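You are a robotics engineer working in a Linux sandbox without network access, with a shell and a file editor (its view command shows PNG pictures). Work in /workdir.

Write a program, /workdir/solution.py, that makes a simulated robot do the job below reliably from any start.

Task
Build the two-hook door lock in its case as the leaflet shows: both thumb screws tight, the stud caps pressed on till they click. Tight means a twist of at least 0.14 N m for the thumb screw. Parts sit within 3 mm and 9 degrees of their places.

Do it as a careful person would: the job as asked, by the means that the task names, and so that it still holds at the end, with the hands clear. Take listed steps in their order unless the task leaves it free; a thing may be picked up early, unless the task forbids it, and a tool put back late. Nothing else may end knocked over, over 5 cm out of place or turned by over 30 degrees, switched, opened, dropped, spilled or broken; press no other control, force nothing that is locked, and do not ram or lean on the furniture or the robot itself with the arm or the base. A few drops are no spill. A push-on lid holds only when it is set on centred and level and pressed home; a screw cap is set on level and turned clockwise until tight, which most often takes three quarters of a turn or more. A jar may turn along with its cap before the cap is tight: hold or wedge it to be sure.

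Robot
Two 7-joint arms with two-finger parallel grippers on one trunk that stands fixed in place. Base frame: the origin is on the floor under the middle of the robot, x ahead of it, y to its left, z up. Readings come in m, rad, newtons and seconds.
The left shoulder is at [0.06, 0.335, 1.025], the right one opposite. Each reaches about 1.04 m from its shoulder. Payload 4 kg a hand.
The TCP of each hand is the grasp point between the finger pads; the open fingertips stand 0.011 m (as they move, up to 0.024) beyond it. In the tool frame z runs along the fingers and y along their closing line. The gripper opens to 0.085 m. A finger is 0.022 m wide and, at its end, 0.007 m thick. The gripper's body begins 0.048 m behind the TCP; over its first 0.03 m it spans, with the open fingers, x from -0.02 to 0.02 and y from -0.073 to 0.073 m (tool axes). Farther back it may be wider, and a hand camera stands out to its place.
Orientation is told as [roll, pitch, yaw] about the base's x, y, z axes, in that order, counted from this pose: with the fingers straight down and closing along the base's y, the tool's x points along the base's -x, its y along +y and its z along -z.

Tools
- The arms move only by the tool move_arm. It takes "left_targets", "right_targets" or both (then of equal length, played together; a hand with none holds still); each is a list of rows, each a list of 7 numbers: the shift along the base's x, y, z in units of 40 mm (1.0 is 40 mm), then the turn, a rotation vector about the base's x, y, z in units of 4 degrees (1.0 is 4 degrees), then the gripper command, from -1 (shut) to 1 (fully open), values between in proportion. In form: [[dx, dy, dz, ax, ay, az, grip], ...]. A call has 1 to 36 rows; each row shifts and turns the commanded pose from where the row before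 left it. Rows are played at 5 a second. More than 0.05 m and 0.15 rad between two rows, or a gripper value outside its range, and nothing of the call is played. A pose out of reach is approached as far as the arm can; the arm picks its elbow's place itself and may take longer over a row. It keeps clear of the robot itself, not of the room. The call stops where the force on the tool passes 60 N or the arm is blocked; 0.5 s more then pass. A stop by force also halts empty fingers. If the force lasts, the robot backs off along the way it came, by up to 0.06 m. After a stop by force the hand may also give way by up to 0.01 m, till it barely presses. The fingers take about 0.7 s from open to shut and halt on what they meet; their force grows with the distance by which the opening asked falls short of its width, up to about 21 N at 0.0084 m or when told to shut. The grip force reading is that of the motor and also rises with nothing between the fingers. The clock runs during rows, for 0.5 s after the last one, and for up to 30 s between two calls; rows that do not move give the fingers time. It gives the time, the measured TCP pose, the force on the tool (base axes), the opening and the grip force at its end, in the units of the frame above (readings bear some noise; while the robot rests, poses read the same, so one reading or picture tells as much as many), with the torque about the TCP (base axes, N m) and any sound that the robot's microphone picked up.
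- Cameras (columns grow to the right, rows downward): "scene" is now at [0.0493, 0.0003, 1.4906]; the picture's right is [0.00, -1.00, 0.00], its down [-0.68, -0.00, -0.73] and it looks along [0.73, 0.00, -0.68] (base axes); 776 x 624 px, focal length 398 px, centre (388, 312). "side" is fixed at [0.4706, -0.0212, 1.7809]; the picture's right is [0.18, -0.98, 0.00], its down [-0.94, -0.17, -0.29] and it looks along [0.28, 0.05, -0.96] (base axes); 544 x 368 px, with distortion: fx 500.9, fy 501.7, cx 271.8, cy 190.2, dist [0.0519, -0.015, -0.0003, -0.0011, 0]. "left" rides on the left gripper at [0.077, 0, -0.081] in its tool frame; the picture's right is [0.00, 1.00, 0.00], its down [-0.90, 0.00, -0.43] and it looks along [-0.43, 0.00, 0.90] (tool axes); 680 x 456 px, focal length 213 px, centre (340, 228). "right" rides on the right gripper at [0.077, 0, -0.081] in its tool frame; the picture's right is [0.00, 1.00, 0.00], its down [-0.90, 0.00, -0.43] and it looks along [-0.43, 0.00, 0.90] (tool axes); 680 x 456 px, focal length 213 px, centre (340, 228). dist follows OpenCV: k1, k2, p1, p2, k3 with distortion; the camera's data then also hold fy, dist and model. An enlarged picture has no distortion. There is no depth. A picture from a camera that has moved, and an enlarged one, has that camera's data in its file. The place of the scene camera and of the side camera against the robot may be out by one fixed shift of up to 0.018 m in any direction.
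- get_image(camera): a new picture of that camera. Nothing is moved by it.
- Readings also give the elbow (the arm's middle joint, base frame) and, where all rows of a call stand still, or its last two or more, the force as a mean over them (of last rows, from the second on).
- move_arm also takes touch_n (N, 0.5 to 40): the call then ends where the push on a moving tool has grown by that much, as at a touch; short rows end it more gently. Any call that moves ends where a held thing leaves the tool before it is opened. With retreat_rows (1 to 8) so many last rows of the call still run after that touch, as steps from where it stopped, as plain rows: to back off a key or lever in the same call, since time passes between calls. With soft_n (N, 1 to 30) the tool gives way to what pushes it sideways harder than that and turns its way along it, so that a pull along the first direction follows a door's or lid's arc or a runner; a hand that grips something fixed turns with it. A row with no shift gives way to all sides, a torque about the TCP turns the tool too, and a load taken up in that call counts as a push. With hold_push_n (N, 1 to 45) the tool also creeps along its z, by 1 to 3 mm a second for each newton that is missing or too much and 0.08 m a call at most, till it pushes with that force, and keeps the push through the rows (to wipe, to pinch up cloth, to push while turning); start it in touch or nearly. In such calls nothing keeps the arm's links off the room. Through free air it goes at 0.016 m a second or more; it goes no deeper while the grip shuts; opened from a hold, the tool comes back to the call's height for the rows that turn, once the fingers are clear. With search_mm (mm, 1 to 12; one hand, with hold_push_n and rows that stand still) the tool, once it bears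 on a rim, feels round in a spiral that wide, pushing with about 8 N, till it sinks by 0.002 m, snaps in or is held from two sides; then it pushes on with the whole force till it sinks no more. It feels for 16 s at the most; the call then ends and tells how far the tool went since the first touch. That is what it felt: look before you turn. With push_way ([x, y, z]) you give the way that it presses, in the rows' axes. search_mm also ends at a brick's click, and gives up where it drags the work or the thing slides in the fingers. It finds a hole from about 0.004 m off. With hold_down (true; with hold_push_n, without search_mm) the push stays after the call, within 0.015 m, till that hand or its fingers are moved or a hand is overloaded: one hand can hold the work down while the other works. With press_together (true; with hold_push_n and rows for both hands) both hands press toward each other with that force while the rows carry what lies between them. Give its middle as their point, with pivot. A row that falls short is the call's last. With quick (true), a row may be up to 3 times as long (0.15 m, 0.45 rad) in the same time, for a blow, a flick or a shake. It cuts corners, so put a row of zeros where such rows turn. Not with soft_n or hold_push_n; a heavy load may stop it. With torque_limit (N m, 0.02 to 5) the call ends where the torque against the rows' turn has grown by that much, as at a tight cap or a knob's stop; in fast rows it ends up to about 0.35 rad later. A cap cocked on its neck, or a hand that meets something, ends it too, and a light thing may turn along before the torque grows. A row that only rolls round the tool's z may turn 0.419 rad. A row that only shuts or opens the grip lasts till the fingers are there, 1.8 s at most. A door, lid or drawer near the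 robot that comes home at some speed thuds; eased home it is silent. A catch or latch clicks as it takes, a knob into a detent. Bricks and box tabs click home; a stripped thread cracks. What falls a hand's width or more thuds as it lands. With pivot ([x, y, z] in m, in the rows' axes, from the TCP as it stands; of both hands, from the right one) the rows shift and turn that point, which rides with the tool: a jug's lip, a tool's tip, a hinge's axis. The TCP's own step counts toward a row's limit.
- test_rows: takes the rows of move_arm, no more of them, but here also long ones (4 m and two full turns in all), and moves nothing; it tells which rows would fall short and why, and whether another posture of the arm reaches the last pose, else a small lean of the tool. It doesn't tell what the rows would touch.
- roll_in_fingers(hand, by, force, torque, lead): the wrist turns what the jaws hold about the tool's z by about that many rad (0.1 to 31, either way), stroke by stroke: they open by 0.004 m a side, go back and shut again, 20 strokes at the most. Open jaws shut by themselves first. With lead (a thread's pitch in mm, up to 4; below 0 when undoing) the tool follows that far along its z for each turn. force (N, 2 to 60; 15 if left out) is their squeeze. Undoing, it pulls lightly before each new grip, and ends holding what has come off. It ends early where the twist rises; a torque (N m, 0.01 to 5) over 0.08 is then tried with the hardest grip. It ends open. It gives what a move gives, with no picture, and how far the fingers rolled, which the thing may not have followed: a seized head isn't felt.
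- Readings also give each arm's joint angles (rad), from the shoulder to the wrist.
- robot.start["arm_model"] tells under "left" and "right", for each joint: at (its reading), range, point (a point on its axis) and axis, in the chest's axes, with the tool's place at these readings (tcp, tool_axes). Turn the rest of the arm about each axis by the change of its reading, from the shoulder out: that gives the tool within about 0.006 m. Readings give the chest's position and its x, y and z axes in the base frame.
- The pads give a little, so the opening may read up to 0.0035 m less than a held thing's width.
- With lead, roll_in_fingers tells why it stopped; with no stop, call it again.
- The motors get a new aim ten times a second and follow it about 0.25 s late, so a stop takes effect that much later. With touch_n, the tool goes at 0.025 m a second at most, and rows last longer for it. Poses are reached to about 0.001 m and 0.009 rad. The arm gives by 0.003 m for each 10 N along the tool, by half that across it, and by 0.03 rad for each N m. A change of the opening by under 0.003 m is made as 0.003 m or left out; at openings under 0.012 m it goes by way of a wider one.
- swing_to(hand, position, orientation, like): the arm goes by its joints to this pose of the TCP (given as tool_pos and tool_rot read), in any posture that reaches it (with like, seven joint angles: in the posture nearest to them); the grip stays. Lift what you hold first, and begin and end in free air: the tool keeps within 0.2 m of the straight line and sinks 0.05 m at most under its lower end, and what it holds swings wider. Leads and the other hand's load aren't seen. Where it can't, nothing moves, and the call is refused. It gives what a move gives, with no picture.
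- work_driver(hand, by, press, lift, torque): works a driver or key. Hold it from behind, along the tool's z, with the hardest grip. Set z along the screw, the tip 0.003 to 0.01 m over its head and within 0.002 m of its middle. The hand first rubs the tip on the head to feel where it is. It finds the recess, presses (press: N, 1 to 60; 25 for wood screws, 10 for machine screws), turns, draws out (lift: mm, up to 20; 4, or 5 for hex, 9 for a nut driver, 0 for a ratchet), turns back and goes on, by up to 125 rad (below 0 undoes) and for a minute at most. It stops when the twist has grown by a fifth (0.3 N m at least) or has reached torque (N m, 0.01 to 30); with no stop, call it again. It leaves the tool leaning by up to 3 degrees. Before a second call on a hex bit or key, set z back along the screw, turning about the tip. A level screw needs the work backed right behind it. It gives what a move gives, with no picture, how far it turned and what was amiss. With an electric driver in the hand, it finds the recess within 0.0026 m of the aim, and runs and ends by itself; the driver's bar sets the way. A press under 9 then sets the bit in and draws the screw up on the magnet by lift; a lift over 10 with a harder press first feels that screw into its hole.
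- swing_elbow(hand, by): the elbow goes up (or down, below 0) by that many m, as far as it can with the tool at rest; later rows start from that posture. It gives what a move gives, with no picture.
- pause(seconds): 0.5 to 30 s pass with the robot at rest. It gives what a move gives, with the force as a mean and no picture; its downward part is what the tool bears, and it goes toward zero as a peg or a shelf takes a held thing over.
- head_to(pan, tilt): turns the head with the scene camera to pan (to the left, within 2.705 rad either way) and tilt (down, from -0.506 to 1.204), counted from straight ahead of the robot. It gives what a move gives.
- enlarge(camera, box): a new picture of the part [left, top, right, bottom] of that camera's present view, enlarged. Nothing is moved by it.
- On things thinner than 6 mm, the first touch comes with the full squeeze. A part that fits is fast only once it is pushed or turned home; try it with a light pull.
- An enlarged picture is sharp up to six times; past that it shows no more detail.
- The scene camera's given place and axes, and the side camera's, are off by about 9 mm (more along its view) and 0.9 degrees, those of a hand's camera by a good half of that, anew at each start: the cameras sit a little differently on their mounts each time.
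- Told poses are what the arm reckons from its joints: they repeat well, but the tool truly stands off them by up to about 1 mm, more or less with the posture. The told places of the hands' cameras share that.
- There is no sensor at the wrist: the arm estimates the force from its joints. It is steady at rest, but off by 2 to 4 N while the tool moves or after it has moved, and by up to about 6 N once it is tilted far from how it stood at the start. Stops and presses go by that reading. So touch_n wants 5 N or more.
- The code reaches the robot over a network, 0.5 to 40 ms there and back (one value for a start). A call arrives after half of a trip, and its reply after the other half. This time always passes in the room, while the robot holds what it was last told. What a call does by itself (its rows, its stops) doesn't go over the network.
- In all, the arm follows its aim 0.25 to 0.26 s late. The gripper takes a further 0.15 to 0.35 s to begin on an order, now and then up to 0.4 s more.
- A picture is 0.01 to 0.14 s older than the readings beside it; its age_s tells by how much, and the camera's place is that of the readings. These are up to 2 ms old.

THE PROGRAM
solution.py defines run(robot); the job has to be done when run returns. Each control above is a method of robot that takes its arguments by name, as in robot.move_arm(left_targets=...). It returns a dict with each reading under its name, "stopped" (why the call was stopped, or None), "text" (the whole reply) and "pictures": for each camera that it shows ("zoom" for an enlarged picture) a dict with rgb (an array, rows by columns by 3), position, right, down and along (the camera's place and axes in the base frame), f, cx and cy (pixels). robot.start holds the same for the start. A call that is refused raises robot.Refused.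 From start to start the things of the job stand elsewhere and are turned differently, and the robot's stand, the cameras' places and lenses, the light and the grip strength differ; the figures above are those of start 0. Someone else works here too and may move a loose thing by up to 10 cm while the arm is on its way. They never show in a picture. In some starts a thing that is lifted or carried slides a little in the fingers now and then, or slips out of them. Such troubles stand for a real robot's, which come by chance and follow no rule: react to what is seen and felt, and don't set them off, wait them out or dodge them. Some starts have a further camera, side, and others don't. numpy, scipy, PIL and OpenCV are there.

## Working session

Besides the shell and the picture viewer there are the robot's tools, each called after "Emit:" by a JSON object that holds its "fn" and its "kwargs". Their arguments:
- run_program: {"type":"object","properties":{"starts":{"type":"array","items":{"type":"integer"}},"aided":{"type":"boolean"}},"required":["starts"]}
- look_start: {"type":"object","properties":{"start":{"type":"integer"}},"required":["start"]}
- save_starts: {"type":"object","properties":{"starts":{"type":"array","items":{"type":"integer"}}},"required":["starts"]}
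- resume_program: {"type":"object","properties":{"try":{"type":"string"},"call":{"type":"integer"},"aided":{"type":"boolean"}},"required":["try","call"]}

Start 0 reads:
time_s: 0.0
left_tool_pos: [0.4312, 0.16, 1.0646]
left_tool_rot: [0.0, 0.0, 0.0]
left_force: [0.0, 0.0, 0.0]
left_moment: [0.0, 0.0, 0.0]
left_opening: 0.0852
left_grasp_force: 0.0
left_joint angles: [-0.082, 0.311, -0.698, 1.504, 0.202, 1.398, 2.513]
left_elbow: [0.1838, 0.3472, 1.427]
right_tool_pos: [0.5017, -0.2095, 1.0134]
right_tool_rot: [0.0, 0.0, 0.0]
right_force: [0.0, 0.0, 0.0]
right_moment: [0.0, 0.0, 0.0]
right_opening: 0.0852
right_grasp_force: 0.0
right_joint angles: [-0.314, 0.552, -0.956, 1.464, 0.454, 1.36, 2.477]
right_elbow: [0.263, -0.4039, 1.386]
chest position: [-0.0, -0.0001, 1.0247]
chest axes: [[1.0, 0.0004, 0.0], [-0.0004, 1.0, 0.0], [0.0, 0.0, 1.0]]
head pan, tilt: [0.002, 0.75]
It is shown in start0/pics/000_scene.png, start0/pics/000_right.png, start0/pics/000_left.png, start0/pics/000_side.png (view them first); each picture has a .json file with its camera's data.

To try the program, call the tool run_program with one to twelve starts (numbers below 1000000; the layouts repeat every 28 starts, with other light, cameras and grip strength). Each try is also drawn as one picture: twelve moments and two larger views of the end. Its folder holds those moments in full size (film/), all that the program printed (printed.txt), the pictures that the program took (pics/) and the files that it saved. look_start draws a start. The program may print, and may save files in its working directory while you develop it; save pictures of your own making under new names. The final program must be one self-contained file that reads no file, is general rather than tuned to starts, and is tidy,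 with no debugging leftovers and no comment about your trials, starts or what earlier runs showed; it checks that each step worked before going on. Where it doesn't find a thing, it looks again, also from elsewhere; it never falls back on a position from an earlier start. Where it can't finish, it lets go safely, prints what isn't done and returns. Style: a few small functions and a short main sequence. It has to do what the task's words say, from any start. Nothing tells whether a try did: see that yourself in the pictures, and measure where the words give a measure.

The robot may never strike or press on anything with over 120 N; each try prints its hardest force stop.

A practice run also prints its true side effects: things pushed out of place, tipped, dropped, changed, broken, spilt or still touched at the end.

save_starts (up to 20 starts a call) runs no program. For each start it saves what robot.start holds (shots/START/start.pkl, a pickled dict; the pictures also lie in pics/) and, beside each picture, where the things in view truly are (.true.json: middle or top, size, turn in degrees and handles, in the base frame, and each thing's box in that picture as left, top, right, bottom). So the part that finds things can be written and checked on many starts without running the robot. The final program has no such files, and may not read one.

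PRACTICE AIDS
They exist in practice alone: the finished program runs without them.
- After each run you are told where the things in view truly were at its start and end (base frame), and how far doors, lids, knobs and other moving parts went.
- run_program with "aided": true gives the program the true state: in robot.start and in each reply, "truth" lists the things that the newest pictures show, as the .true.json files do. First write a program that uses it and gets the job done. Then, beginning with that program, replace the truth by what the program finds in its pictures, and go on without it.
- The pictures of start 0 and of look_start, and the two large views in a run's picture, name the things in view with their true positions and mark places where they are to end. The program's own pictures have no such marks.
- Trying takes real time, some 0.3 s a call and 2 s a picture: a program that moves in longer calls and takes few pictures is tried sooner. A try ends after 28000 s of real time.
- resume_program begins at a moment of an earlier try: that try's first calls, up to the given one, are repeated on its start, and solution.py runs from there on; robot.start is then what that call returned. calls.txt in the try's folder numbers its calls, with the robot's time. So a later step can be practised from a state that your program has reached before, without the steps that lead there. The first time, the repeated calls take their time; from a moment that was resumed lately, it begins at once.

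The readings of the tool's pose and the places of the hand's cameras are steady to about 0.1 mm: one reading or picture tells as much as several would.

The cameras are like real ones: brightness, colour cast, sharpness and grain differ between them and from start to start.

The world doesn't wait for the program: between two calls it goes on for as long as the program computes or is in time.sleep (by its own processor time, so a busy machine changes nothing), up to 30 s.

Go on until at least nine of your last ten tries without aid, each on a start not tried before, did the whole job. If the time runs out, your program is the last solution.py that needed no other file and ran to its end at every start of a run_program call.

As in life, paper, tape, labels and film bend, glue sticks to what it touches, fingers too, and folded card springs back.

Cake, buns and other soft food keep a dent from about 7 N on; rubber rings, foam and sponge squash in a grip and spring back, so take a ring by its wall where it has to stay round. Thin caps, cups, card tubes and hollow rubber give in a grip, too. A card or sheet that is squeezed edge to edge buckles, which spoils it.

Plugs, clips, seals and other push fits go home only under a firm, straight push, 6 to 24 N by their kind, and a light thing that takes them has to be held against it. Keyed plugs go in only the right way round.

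```bash
cd /workdir; ls -laR . | head -50; nproc; free -g; python3 -c "import cv2, scipy, numpy; print(cv2.__version__, scipy.__version__, numpy.__version__)"; for f in start0/pics/*.json; do echo $f; cat $f; echo; done
```

```text
.:
total 16
drwxr-xr-x  4 agent agent 4096 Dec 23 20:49 .
drwxr-xr-x 22 root  root  4096 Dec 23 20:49 ..
drwxr-xr-x  2 agent agent 4096 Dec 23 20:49 pics
drwxr-xr-x  3 agent agent 4096 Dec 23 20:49 start0

./pics:
total 8
drwxr-xr-x 2 agent agent 4096 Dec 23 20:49 .
drwxr-xr-x 4 agent agent 4096 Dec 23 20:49 ..

./start0:
total 12
drwxr-xr-x 3 agent agent 4096 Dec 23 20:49 .
drwxr-xr-x 4 agent agent 4096 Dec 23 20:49 ..
drwxr-xr-x 2 agent agent 4096 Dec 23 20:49 pics

./start0/pics:
total 1744
drwxr-xr-x 2 agent agent   4096 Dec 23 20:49 .
drwxr-xr-x 3 agent agent   4096 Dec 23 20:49 ..
-rw-r--r-- 1 agent agent    194 Jan  1  1970 000_left.json
-rw-r--r-- 1 agent agent 438261 Jan  1  1970 000_left.png
-rw-r--r-- 1 agent agent    195 Jan  1  1970 000_right.json
-rw-r--r-- 1 agent agent 402040 Jan  1  1970 000_right.png
-rw-r--r-- 1 agent agent    195 Jan  1  1970 000_scene.json
-rw-r--r-- 1 agent agent 636909 Jan  1  1970 000_scene.png
-rw-r--r-- 1 agent agent    278 Jan  1  1970 000_side.json
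-rw-r--r-- 1 agent agent 276004 Jan  1  1970 000_side.png
2
               total        used        free      shared  buff/cache   available
Mem:               3           0           3           0           0           3
Swap:              0           0           0
4.12.0 1.16.1 2.3.5
start0/pics/000_left.json
{"position": [0.354, 0.1592, 1.1462], "right": [-0.0011, 1.0, 0.0003], "down": [0.9027, 0.0009, 0.4304], "along": [0.4304, 0.0007, -0.9027], "f": 213.1, "cx": 340.0, "cy": 228.0, "age_s": 0.029}
start0/pics/000_right.json
{"position": [0.4242, -0.2088, 1.0947], "right": [-0.0008, 1.0, -0.0004], "down": [0.9028, 0.0008, 0.4302], "along": [0.4302, -0.0, -0.9028], "f": 213.1, "cx": 340.0, "cy": 228.0, "age_s": 0.052}
start0/pics/000_scene.json
{"position": [0.0493, 0.0003, 1.4906], "right": [0.0029, -1.0, 0.0], "down": [-0.6826, -0.0019, -0.7308], "along": [0.7308, 0.0021, -0.6826], "f": 397.9, "cx": 388.0, "cy": 312.0, "age_s": 0.045}
start0/pics/000_side.json
{"position": [0.4706, -0.0212, 1.7809], "right": [0.1815, -0.9834, 0.0], "down": [-0.9426, -0.1739, -0.2851], "along": [0.2804, 0.0517, -0.9585], "f": 500.9, "cx": 271.8, "cy": 190.2, "fy": 501.7, "dist": [0.0519, -0.015, -0.0003, -0.0011, 0], "model": "radial", "age_s": 0.088}
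```

View /workdir/start0/pics/000_scene.png

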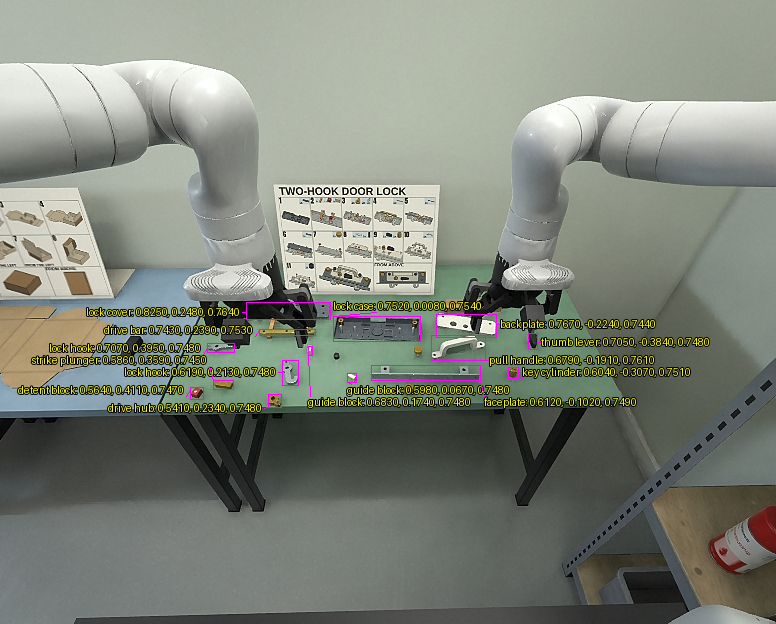

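View /workdir/start0/pics/000_right.png

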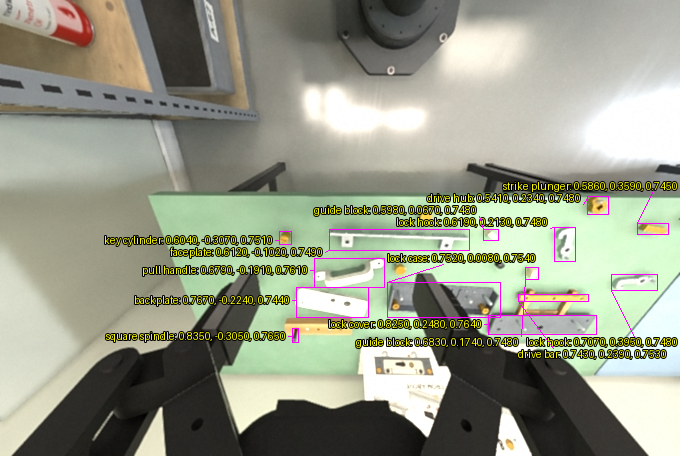

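View /workdir/start0/pics/000_left.png

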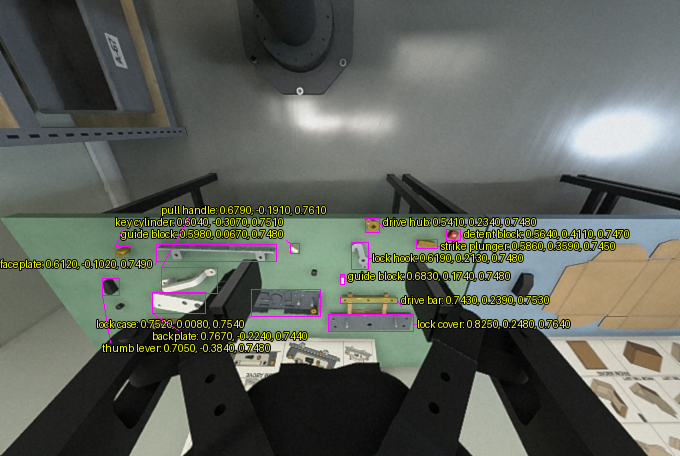

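View /workdir/start0/pics/000_side.png

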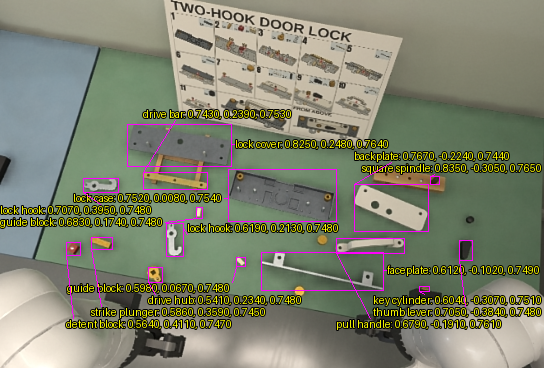

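Emit:
{"fn": "save_starts", "kwargs": {"starts": [0,1,2,3,4,5,6,7,8,9,10,11,12,13]}}

```text
shots/0: start.pkl, pics/000_scene.true.json, pics/000_right.true.json, pics/000_left.true.json, pics/000_side.true.json
shots/1: start.pkl, pics/000_scene.true.json, pics/000_right.true.json, pics/000_left.true.json, pics/000_side.true.json
shots/2: start.pkl, pics/000_scene.true.json, pics/000_right.true.json, pics/000_left.true.json, pics/000_side.true.json
shots/3: start.pkl, pics/000_scene.true.json, pics/000_right.true.json, pics/000_left.true.json, pics/000_side.true.json
shots/4: start.pkl, pics/000_scene.true.json, pics/000_right.true.json, pics/000_left.true.json, pics/000_side.true.json
shots/5: start.pkl, pics/000_scene.true.json, pics/000_right.true.json, pics/000_left.true.json, pics/000_side.true.json
shots/6: start.pkl, pics/000_scene.true.json, pics/000_right.true.json, pics/000_left.true.json, pics/000_side.true.json
shots/7: start.pkl, pics/000_scene.true.json, pics/000_right.true.json, pics/000_left.true.json, pics/000_side.true.json
shots/8: start.pkl, pics/000_scene.true.json, pics/000_right.true.json, pics/000_left.true.json, pics/000_side.true.json
shots/9: start.pkl, pics/000_scene.true.json, pics/000_right.true.json, pics/000_left.true.json, pics/000_side.true.json
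shots/10: start.pkl, pics/000_scene.true.json, pics/000_right.true.json, pics/000_left.true.json, pics/000_side.true.json
shots/11: start.pkl, pics/000_scene.true.json, pics/000_right.true.json, pics/000_left.true.json, pics/000_side.true.json
shots/12: start.pkl, pics/000_scene.true.json, pics/000_right.true.json, pics/000_left.true.json, pics/000_side.true.json
shots/13: start.pkl, pics/000_scene.true.json, pics/000_right.true.json, pics/000_left.true.json, pics/000_side.true.json
```

```bash
cd /workdir; cat > solution.py <<'EOF'
import pickle
def run(robot):
    s = robot.start
    print({k: v for k, v in s.items() if k not in ('pictures',)})
    r = robot.enlarge(camera="scene", box=[270, 180, 445, 300])
    print(r['text'])
    print(r.keys())
    for b in ([272,182,360,240],[355,182,443,240],[272,220,360,278],[355,220,443,278],[272,250,380,298],[355,250,443,298]):
        r = robot.enlarge(camera="scene", box=b)
    r = robot.enlarge(camera="side", box=[160, 0, 410, 150])
    r = robot.enlarge(camera="side", box=[220, 160, 345, 230])
EOF
```

```text
(no output)
```

Emit:
{"fn": "run_program", "kwargs": {"starts": [0], "aided": true}}

```text
start 0: the program ran to its end; ended at 0 s after 9 calls; force stops 0; side effects: none; picture: runs/002_start0/film.png
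truly, at the start (base frame, m): lock case middle [0.752, 0.008, 0.754], turned -94.0 degrees; lock hook middle [0.619, 0.213, 0.748], turned -76.0 degrees; guide block middle [0.598, 0.067, 0.748], turned 54.0 degrees; lock hook middle [0.707, 0.395, 0.748], turned 4.0 degrees; guide block middle [0.683, 0.174, 0.748], turned -177.0 degrees; drive hub middle [0.541, 0.234, 0.748], turned 137.0 degrees; strike plunger middle [0.586, 0.359, 0.745], turned 170.0 degrees; detent block middle [0.564, 0.411, 0.747], turned -107.0 degrees; drive bar middle [0.743, 0.239, 0.753], turned -90.0 degrees; faceplate middle [0.612, -0.102, 0.749], turned -92.0 degrees; lock cover middle [0.825, 0.248, 0.764], turned 90.0 degrees; square spindle middle [0.835, -0.305, 0.765], turned -90.0 degrees; backplate middle [0.767, -0.224, 0.744], turned -104.0 degrees; key cylinder middle [0.604, -0.307, 0.751], turned 158.0 degrees; thumb lever middle [0.705, -0.384, 0.748], turned 175.0 degrees; pull handle middle [0.679, -0.191, 0.761], turned 105.0 degrees
truly, at the end (base frame, m): lock case middle [0.752, 0.008, 0.754], turned -94.0 degrees; lock hook middle [0.619, 0.213, 0.748], turned -76.0 degrees; guide block middle [0.598, 0.067, 0.748], turned 54.0 degrees; lock hook middle [0.707, 0.395, 0.748], turned 4.0 degrees; guide block middle [0.683, 0.174, 0.748], turned -177.0 degrees; drive hub middle [0.541, 0.234, 0.748], turned 137.0 degrees; strike plunger middle [0.586, 0.359, 0.745], turned 170.0 degrees; detent block middle [0.564, 0.411, 0.747], turned -107.0 degrees; drive bar middle [0.743, 0.239, 0.753], turned -90.0 degrees; faceplate middle [0.612, -0.102, 0.749], turned -92.0 degrees; lock cover middle [0.825, 0.248, 0.764], turned 90.0 degrees; square spindle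 middle [0.835, -0.305, 0.765], turned -90.0 degrees; backplate middle [0.767, -0.224, 0.744], turned -104.0 degrees; key cylinder middle [0.604, -0.307, 0.751], turned 158.0 degrees; thumb lever middle [0.705, -0.384, 0.748], turned 175.0 degrees; pull handle middle [0.679, -0.191, 0.761], turned 105.0 degrees
 [0.75, 0.778]}, {'name': 'square spindle', 'centre': [0.835, -0.305, 0.765], 'size': [0.008, 0.008, 0.043], 'yaw': -90.0, 'tilt': 0, 'foot_top_z': [0.744, 0.787]}, {'name': 'backplate', 'centre': [0.767, -0.224, 0.744], 'size': [0.152, 0.048, 0.009], 'yaw': -104.0, 'tilt': 0, 'foot_top_z': [0.74, 0.749]}, {'name': 'key cylinder', 'centre': [0.604, -0.307, 0.751], 'size': [0.017, 0.017, 0.022], 'yaw': 158.0, 'tilt': 0, 'foot_top_z': [0.74, 0.762]}, {'name': 'thumb lever', 'centre': [0.705, -0.384, 0.748], 'size': [0.04, 0.019, 0.016], 'yaw': 175.0, 'tilt': 0, 'foot_top_z': [0.74, 0.756]}, {'name': 'pull handle', 'centre': [0.679, -0.191, 0.761], 'size': [0.142, 0.018, 0.042], 'yaw': 105.0, 'tilt': 0, 'foot_top_z': [0.74, 0.782]}], 'arm_model': {'left': {'at': [-0.08186, 0.31137, -0.69848, 1.50482, 0.20176, 1.39783, 2.51362], 'range': [[-3.05433, 3.05433], [-2.19911, 2.19911], [-3.05433, 3.05433], [0.03491, 2.53073], [-3.05433, 3.05433], [-2.04204, 2.04204], [-3.05433, 3.05433]], 'point': [[0.06, 0.33, -0.1284], [0.0596, 0.3354, 0.0], [0.1233, 0.347, 0.2003], [0.184, 0.3471, 0.4018], [0.3468, 0.2213, 0.3673], [0.4312, 0.1599, 0.3492], [0.4312, 0.1598, 0.1817]], 'axis': [[0.0, 0.0, -1.0], [-0.0817, 0.9967, 0.0], [0.3053, 0.025, 0.9519], [0.5475, 0.8133, -0.197], [0.7976, -0.5784, -0.1714], [0.5871, 0.8095, 0.0004], [0.0007, -0.0001, -1.0]], 'slides': [False, False, False, False, False, False, False], 'tcp': [0.4313, 0.1598, 0.0397], 'tool_axes': [[-1.0, -0.0004, -0.0007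], [-0.0004, 1.0, -0.0001], [0.0007, -0.0001, -1.0]]}, 'right': {'at': [-0.31468, 0.55135, -0.95592, 1.46398, 0.45379, 1.35961, 2.47592], 'range': [[-3.05433, 3.05433], [-2.19911, 2.19911], [-3.05433, 3.05433], [0.03491, 2.53073], [-3.05433, 3.05433], [-2.04204, 2.04204], [-3.05433, 3.05433]], 'point': [[0.06, -0.33, -0.1284], [0.0583, -0.3351, 0.0], [0.1612, -0.3753, 0.1792], [0.2629, -0.4045, 0.3611], [0.4201, -0.2738, 0.3202], [0.5014, -0.2097, 0.298], [0.5014, -0.2096, 0.1305]], 'axis': [[0.0, 0.0, 1.0], [0.3094, 0.9509, 0.0], [-0.4981, 0.1621, -0.8518], [-0.4832, 0.7638, 0.4279], [-0.769, -0.6039, 0.2096], [-0.6178, 0.7864, -0.0009], [-0.0006, 0.0006, 1.0]], 'slides': [False, False, False, False, False, False, False], 'tcp': [0.5015, -0.2097, -0.0115], 'tool_axes': [[-1.0, -0.0002, -0.0006], [-0.0002, 1.0, -0.0006], [0.0006, -0.0006, -1.0]]}}}
4.43 times; it has an f, cx and cy of its own
dict_keys(['stopped', 'text', '4.43 times; it has an f, cx and cy of its own', 'truth', 'pictures'])
```

```bash
cd /workdir; ls -R runs | head -60; cat shots/0/pics/000_scene.true.json; cat runs/002_start0/calls.txt; head -c 3000 runs/002_start0/printed.txt
```

```text
runs:
002_start0

runs/002_start0:
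calls.txt
film
film.png
pics
printed.txt
solution.py

runs/002_start0/film:
00_0s.png
01_0s.png
02_0s.png
03_0s.png
04_0s.png
05_0s.png
06_0s.png
07_0s.png
08_0s.png
09_0s.png
10_0s.png
11_0s.png

runs/002_start0/pics:
000_left.json
000_left.png
000_right.json
000_right.png
000_scene.json
000_scene.png
000_side.json
000_side.png
001_zoom.json
001_zoom.png
002_zoom.json
002_zoom.png
003_zoom.json
003_zoom.png
004_zoom.json
004_zoom.png
005_zoom.json
005_zoom.png
006_zoom.json
006_zoom.png
007_zoom.json
007_zoom.png
008_zoom.json
008_zoom.png
009_zoom.json
009_zoom.png
{"time_s": 0.0, "things": [{"name": "lock case", "centre": [0.752, 0.008, 0.754], "size": [0.22, 0.062, 0.029], "yaw": -94.0, "tilt": 0, "foot_top_z": [0.74, 0.769], "box": [333, 316, 420, 341]}, {"name": "lock hook", "centre": [0.619, 0.213, 0.748], "size": [0.032, 0.07, 0.017], "yaw": -76.0, "tilt": 0, "foot_top_z": [0.74, 0.757], "box": [282, 360, 298, 385]}, {"name": "guide block", "centre": [0.598, 0.067, 0.748], "size": [0.018, 0.008, 0.016], "yaw": 54.0, "tilt": 0, "foot_top_z": [0.74, 0.756], "box": [347, 373, 356, 382]}, {"name": "lock hook", "centre": [0.707, 0.395, 0.748], "size": [0.032, 0.07, 0.017], "yaw": 4.0, "tilt": 0, "foot_top_z": [0.74, 0.757], "box": [207, 343, 234, 352]}, {"name": "guide block", "centre": [0.683, 0.174, 0.748], "size": [0.018, 0.008, 0.016], "yaw": -177.0, "tilt": 0, "foot_top_z": [0.74, 0.756], "box": [308, 346, 312, 355]}, {"name": "drive hub", "centre": [0.541, 0.234, 0.748], "size": [0.024, 0.035, 0.017], "yaw": 137.0, "tilt": 0, "foot_top_z": [0.74, 0.757], "box": [268, 394, 281, 407]}, {"name": "strike plunger", "centre": [0.586, 0.359, 0.745], "size": [0.012, 0.042, 0.011], "yaw": 170.0, "tilt": 0, "foot_top_z": [0.74, 0.751], "box": [213, 380, 233, 389]}, {"name":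 "detent block", "centre": [0.564, 0.411, 0.747], "size": [0.016, 0.018, 0.014], "yaw": -107.0, "tilt": 0, "foot_top_z": [0.74, 0.754], "box": [190, 387, 203, 399]}, {"name": "drive bar", "centre": [0.743, 0.239, 0.753], "size": [0.14, 0.013, 0.006], "yaw": -90.0, "tilt": 0, "foot_top_z": [0.75, 0.756], "box": [259, 329, 315, 335]}, {"name": "faceplate", "centre": [0.612, -0.102, 0.749], "size": [0.25, 0.03, 0.018], "yaw": -92.0, "tilt": 0, "foot_top_z": [0.74, 0.758], "box": [371, 365, 480, 380]}, {"name": "lock cover", "centre": [0.825, 0.248, 0.764], "size": [0.22, 0.058, 0.028], "yaw": 90.0, "tilt": 0, "foot_top_z": [0.75, 0.778], "box": [246, 302, 330, 319]}, {"name": "square spindle", "centre": [0.835, -0.305, 0.765], "size": [0.008, 0.008, 0.043], "yaw": -90.0, "tilt": 0, "foot_top_z": [0.744, 0.787]}, {"name": "backplate", "centre": [0.767, -0.224, 0.744], "size": [0.152, 0.048, 0.009], "yaw": -104.0, "tilt": 0, "foot_top_z": [0.74, 0.749], "box": [436, 314, 496, 337]}, {"name": "key cylinder", "centre": [0.604, -0.307, 0.751], "size": [0.017, 0.017, 0.022], "yaw": 158.0, "tilt": 0, "foot_top_z": [0.74, 0.762], "box": [508, 367, 518, 378]}, {"name": "thumb lever", "centre": [0.705, -0.384, 0.748], "size": [0.04, 0.019, 0.016], "yaw": 175.0, "tilt": 0, "foot_top_z": [0.74, 0.756], "box": [528, 333, 537, 349]}, {"name": "pull handle", "centre": [0.679, -0.191, 0.761], "size": [0.142, 0.018, 0.042], "yaw": 105.0, "tilt": 0, "foot_top_z": [0.74, 0.782], "box": [431, 335, 485, 360]}]}1 0.1 s enlarge
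2 0.1 s enlarge
3 0.1 s enlarge
4 0.1 s enlarge
5 0.2 s enlarge
6 0.2 s enlarge
7 0.2 s enlarge
8 0.3 s enlarge
9 0.3 s enlarge
{'stopped': None, 'text': 'time_s: 0.0\nleft_tool_pos: [0.4312, 0.16, 1.0646]\nleft_tool_rot: [0.0, 0.0, 0.0]\nleft_force: [0.0, 0.0, 0.0]\nleft_moment: [0.0, 0.0, 0.0]\nleft_opening: 0.0852\nleft_grasp_force: 0.0\nleft_joint angles: [-0.082, 0.311, -0.698, 1.504, 0.202, 1.398, 2.513]\nleft_elbow: [0.1838, 0.3472, 1.427]\nright_tool_pos: [0.5017, -0.2095, 1.0134]\nright_tool_rot: [0.0, 0.0, 0.0]\nright_force: [0.0, 0.0, 0.0]\nright_moment: [0.0, 0.0, 0.0]\nright_opening: 0.0852\nright_grasp_force: 0.0\nright_joint angles: [-0.314, 0.552, -0.956, 1.464, 0.454, 1.36, 2.477]\nright_elbow: [0.263, -0.4039, 1.386]\nchest position: [-0.0, -0.0001, 1.0247]\nchest axes: [[1.0, 0.0004, 0.0], [-0.0004, 1.0, 0.0], [0.0, 0.0, 1.0]]\nhead pan, tilt: [0.002, 0.75]', 'time_s': 0.0, 'left_tool_pos': [0.4312, 0.16, 1.0646], 'left_tool_rot': [0.0, 0.0, 0.0], 'left_force': [0.0, 0.0, 0.0], 'left_moment': [0.0, 0.0, 0.0], 'left_opening': 0.0852, 'left_grasp_force': 0.0, 'left_joint angles': [-0.082, 0.311, -0.698, 1.504, 0.202, 1.398, 2.513], 'left_elbow': [0.1838, 0.3472, 1.427], 'right_tool_pos': [0.5017, -0.2095, 1.0134], 'right_tool_rot': [0.0, 0.0, 0.0], 'right_force': [0.0, 0.0, 0.0], 'right_moment': [0.0, 0.0, 0.0], 'right_opening': 0.0852, 'right_grasp_force': 0.0, 'right_joint angles': [-0.314, 0.552, -0.956, 1.464, 0.454, 1.36, 2.477], 'right_elbow': [0.263, -0.4039, 1.386], 'chest position': [-0.0, -0.0001, 1.0247], 'chest axes': [[1.0, 0.0004, 0.0], [-0.0004, 1.0, 0.0], [0.0, 0.0, 1.0]], 'head pan, tilt': [0.002, 0.75], 'truth': [{'name': 'lock case', 'centre': [0.752, 0.008, 0.754], 'size': [0.22, 0.062, 0.029], 'yaw': -94.0, 'tilt': 0, 'foot_top_z': [0.74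, 0.769]}, {'name': 'lock hook', 'centre': [0.619, 0.213, 0.748], 'size': [0.032, 0.07, 0.017], 'yaw': -76.0, 'tilt': 0, 'foot_top_z': [0.74, 0.757]}, {'name': 'guide block', 'centre': [0.598, 0.067, 0.748], 'size': [0.018, 0.008, 0.016], 'yaw': 54.0, 'tilt': 0, 'foot_top_z': [0.74, 0.756]}, {'name': 'lock hook', 'centre': [0.707, 0.395, 0.748], 'size': [0.032, 0.07, 0.017], 'yaw': 4.0, 'tilt': 0, 'foot_top_z': [0.74, 0.757]}, {'name': 'guide block', 'centre': [0.683, 0.174, 0.748], 'size': [0.018, 0.008, 0.016], 'yaw': -177.0, 'tilt': 0, 'foot_top_z': [0.74, 0.756]}, {'name': 'drive hub', 'centre': [0.541, 0.234, 0.748], 'size': [0.024, 0.035, 0.017], 'yaw': 137.0, 'tilt': 0, 'foot_top_z': [0.74, 0.757]}, {'name': 'strike plunger', 'centre': [0.586, 0.359, 0.745], 'size': [0.012, 0.042, 0.011], 'yaw': 170.0, 'tilt': 0, 'foot_top_z': [0.74, 0.751]}, {'name': 'detent block', 'centre': [0.564, 0.411, 0.747], 'size': [0.016, 0.018, 0.014], 'yaw': -107.0, 'tilt': 0, 'foot_top_z': [0.74, 0.754]}, {'name': 'drive bar', 'centre': [0.743, 0.239, 0.753], 'size': [0.14, 0.013, 0.006], 'yaw': -90.0, 'tilt': 0, 'foot_top_z': [0.75, 0.756]}, {'name': 'faceplate', 'centre': [0.612, -0.102, 0.749], 'size': [0.25, 0.03, 0.018], 'yaw': -92.0, 'tilt': 0, 'foot_top_z': [0.74, 0.758]}, {'name': 'lock cover', 'centre': [0.
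```

View /workdir/runs/002_start0/film.png

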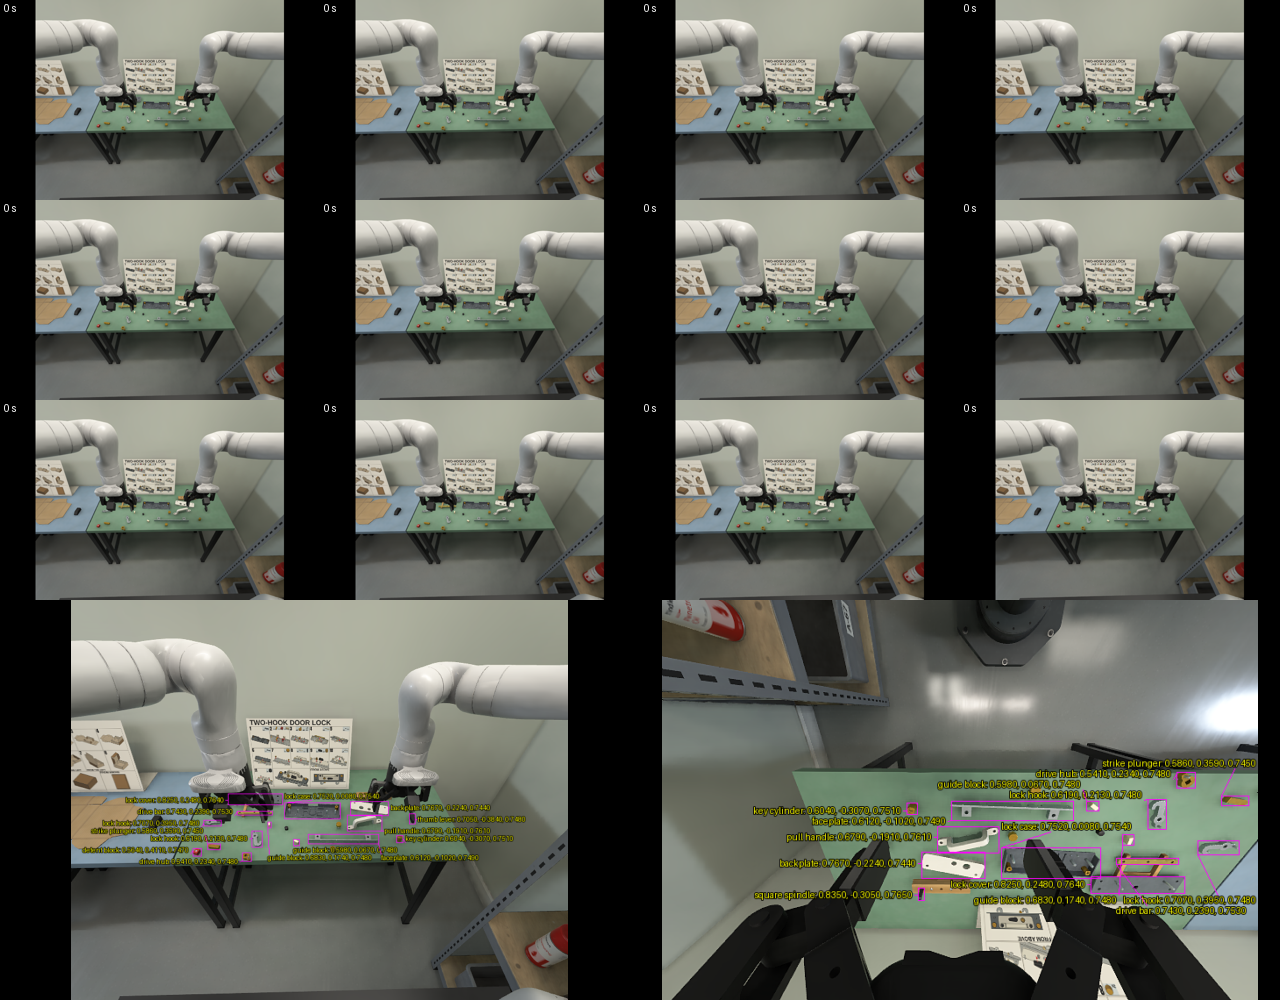

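View /workdir/runs/002_start0/pics/001_zoom.png

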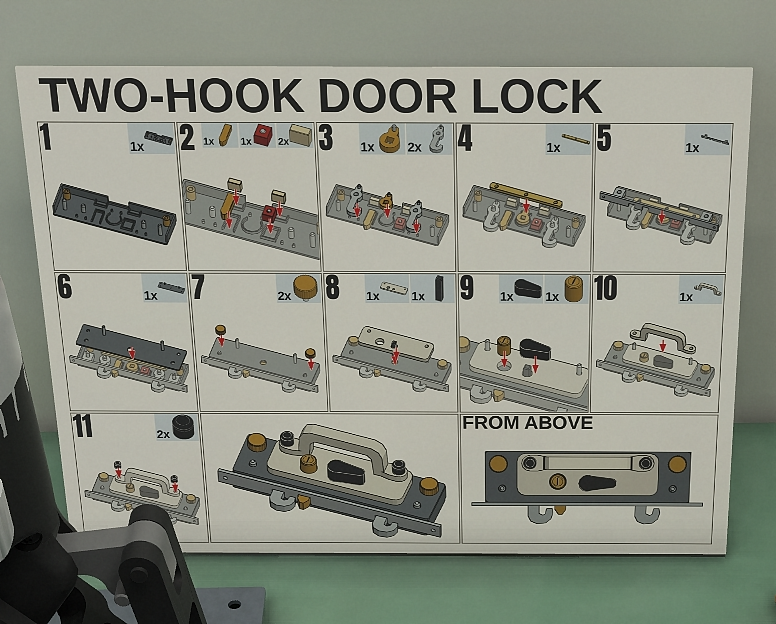

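View /workdir/runs/002_start0/pics/002_zoom.png

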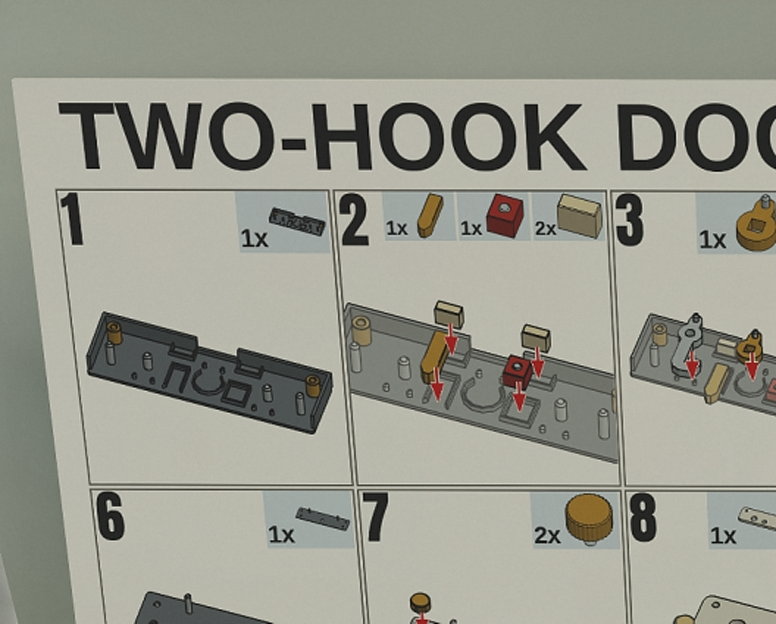

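View /workdir/runs/002_start0/pics/009_zoom.png

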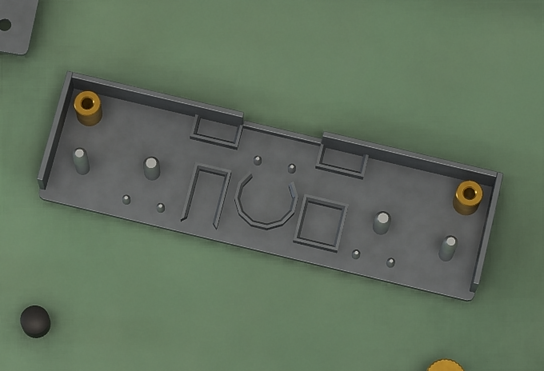

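```bash
cd /workdir; cat > mont.py <<'EOF'
import sys, cv2, numpy as np
def mont(files, out, cols=2, scale=1.0):
    ims=[cv2.imread(f) if isinstance(f,str) else f for f in files]
    ims=[cv2.resize(i,None,fx=scale,fy=scale,interpolation=cv2.INTER_AREA if scale<1 else cv2.INTER_CUBIC) for i in ims]
    h=max(i.shape[0] for i in ims); w=max(i.shape[1] for i in ims)
    rows=(len(ims)+cols-1)//cols
    M=np.zeros((rows*h,cols*w,3),np.uint8)
    for k,i in enumerate(ims):
        M[(k//cols)*h:(k//cols)*h+i.shape[0],(k%cols)*w:(k%cols)*w+i.shape[1]]=i
    cv2.imwrite(out,M)
if __name__=='__main__':
    mont(sys.argv[4:],sys.argv[1],int(sys.argv[2]),float(sys.argv[3]))
EOF
mkdir -p tmp; python3 mont.py tmp/a.png 2 1 runs/002_start0/pics/00[3457]_zoom.png
python3 - <<'EOF'
import pickle, cv2, numpy as np, json
from mont import mont
ims=[]
for s in range(12):
    d=pickle.load(open(f'shots/{s}/start.pkl','rb'))
    print(s, list(d['pictures'].keys()), [ (d['pictures'][k]['rgb'].shape, d['pictures'][k]['f']) for k in d['pictures']], d['left_tool_pos'], d['right_tool_pos'], d['chest position'], d['head pan, tilt'])
    ims.append(d['pictures']['scene']['rgb'][:,:,::-1])
mont(ims,'tmp/b.png',4,0.6)
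EOF
```

```text
0 ['scene', 'right', 'left', 'side'] [((624, 776, 3), 397.9), ((456, 680, 3), 213.1), ((456, 680, 3), 213.1), ((368, 544, 3), 500.9)] [0.4312, 0.16, 1.0646] [0.5017, -0.2095, 1.0134] [-0.0, -0.0001, 1.0247] [0.002, 0.75]
1 ['scene', 'right', 'left', 'side'] [((624, 776, 3), 350.6), ((456, 680, 3), 213.1), ((456, 680, 3), 213.1), ((368, 544, 3), 399.4)] [0.5312, 0.1142, 0.9857] [0.4575, -0.2942, 1.0431] [0.0002, 0.0, 1.0248] [-0.007, 0.85]
2 ['scene', 'right', 'left', 'side'] [((624, 776, 3), 395.7), ((456, 680, 3), 213.1), ((456, 680, 3), 213.1), ((368, 544, 3), 408.8)] [0.3742, 0.0366, 1.0294] [0.4957, -0.384, 0.9806] [0.0, -0.0001, 1.0248] [-0.133, 0.871]
3 ['scene', 'right', 'left', 'side'] [((624, 776, 3), 361.7), ((456, 680, 3), 213.1), ((456, 680, 3), 213.1), ((368, 544, 3), 417.0)] [0.5024, 0.2072, 1.0549] [0.4915, -0.2314, 1.0336] [0.0001, 0.0, 1.0248] [0.059, 0.88]
4 ['scene', 'right', 'left', 'side'] [((624, 776, 3), 382.5), ((456, 680, 3), 213.1), ((456, 680, 3), 213.1), ((368, 544, 3), 427.3)] [0.4432, 0.1222, 1.0426] [0.4646, -0.2817, 1.071] [0.0001, 0.0001, 1.0246] [-0.225, 0.885]
5 ['scene', 'right', 'left', 'side'] [((624, 776, 3), 332.7), ((456, 680, 3), 213.1), ((456, 680, 3), 213.1), ((368, 544, 3), 453.0)] [0.5072, 0.1946, 1.0013] [0.5224, -0.1493, 1.0119] [-0.0001, 0.0001, 1.0248] [0.024, 0.874]
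6 ['scene', 'right', 'left', 'side'] [((624, 776, 3), 362.5), ((456, 680, 3), 213.1), ((456, 680, 3), 213.1), ((368, 544, 3), 500.9)] [0.537, 0.0838, 0.9816] [0.4618, -0.287, 1.0375] [-0.0, -0.0, 1.0248] [-0.134, 0.773]
7 ['scene', 'right', 'left', 'side'] [((624, 776, 3), 387.9), ((456, 680, 3), 213.1), ((456, 680, 3), 213.1), ((368, 544, 3), 392.6)] [0.4456, 0.1129, 1.0591] [0.4935, -0.3522, 1.046] [-0.0002, -0.0001, 1.0248] [-0.122, 0.855]
8 ['scene', 'right', 'left', 'side'] [((624, 776, 3), 310.3), ((456, 680, 3), 213.1), ((456, 680, 3), 213.1), ((368, 544, 3), 500.2)] [0.4489, 0.0999, 1.0512] [0.5303, -0.3215, 0.9785] [0.0001, 0.0002, 1.0249] [-0.253, 0.84]
9 ['scene', 'right', 'left', 'side'] [((624, 776, 3), 383.3), ((456, 680, 3), 213.1), ((456, 680, 3), 213.1), ((368, 544, 3), 500.9)] [0.4969, 0.2204, 1.0452] [0.5226, -0.297, 0.987] [-0.0001, 0.0, 1.0248] [0.08, 0.838]
10 ['scene', 'right', 'left', 'side'] [((624, 776, 3), 329.5), ((456, 680, 3), 213.1), ((456, 680, 3), 213.1), ((368, 544, 3), 374.8)] [0.4532, 0.0776, 1.0448] [0.5391, -0.3092, 0.9899] [0.0002, -0.0002, 1.0248] [-0.073, 0.855]
11 ['scene', 'right', 'left', 'side'] [((624, 776, 3), 368.1), ((456, 680, 3), 213.1), ((456, 680, 3), 213.1), ((368, 544, 3), 403.1)] [0.477, 0.2594, 1.08] [0.4484, -0.0997, 1.0393] [-0.0002, -0.0, 1.0248] [0.112, 0.742]
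```

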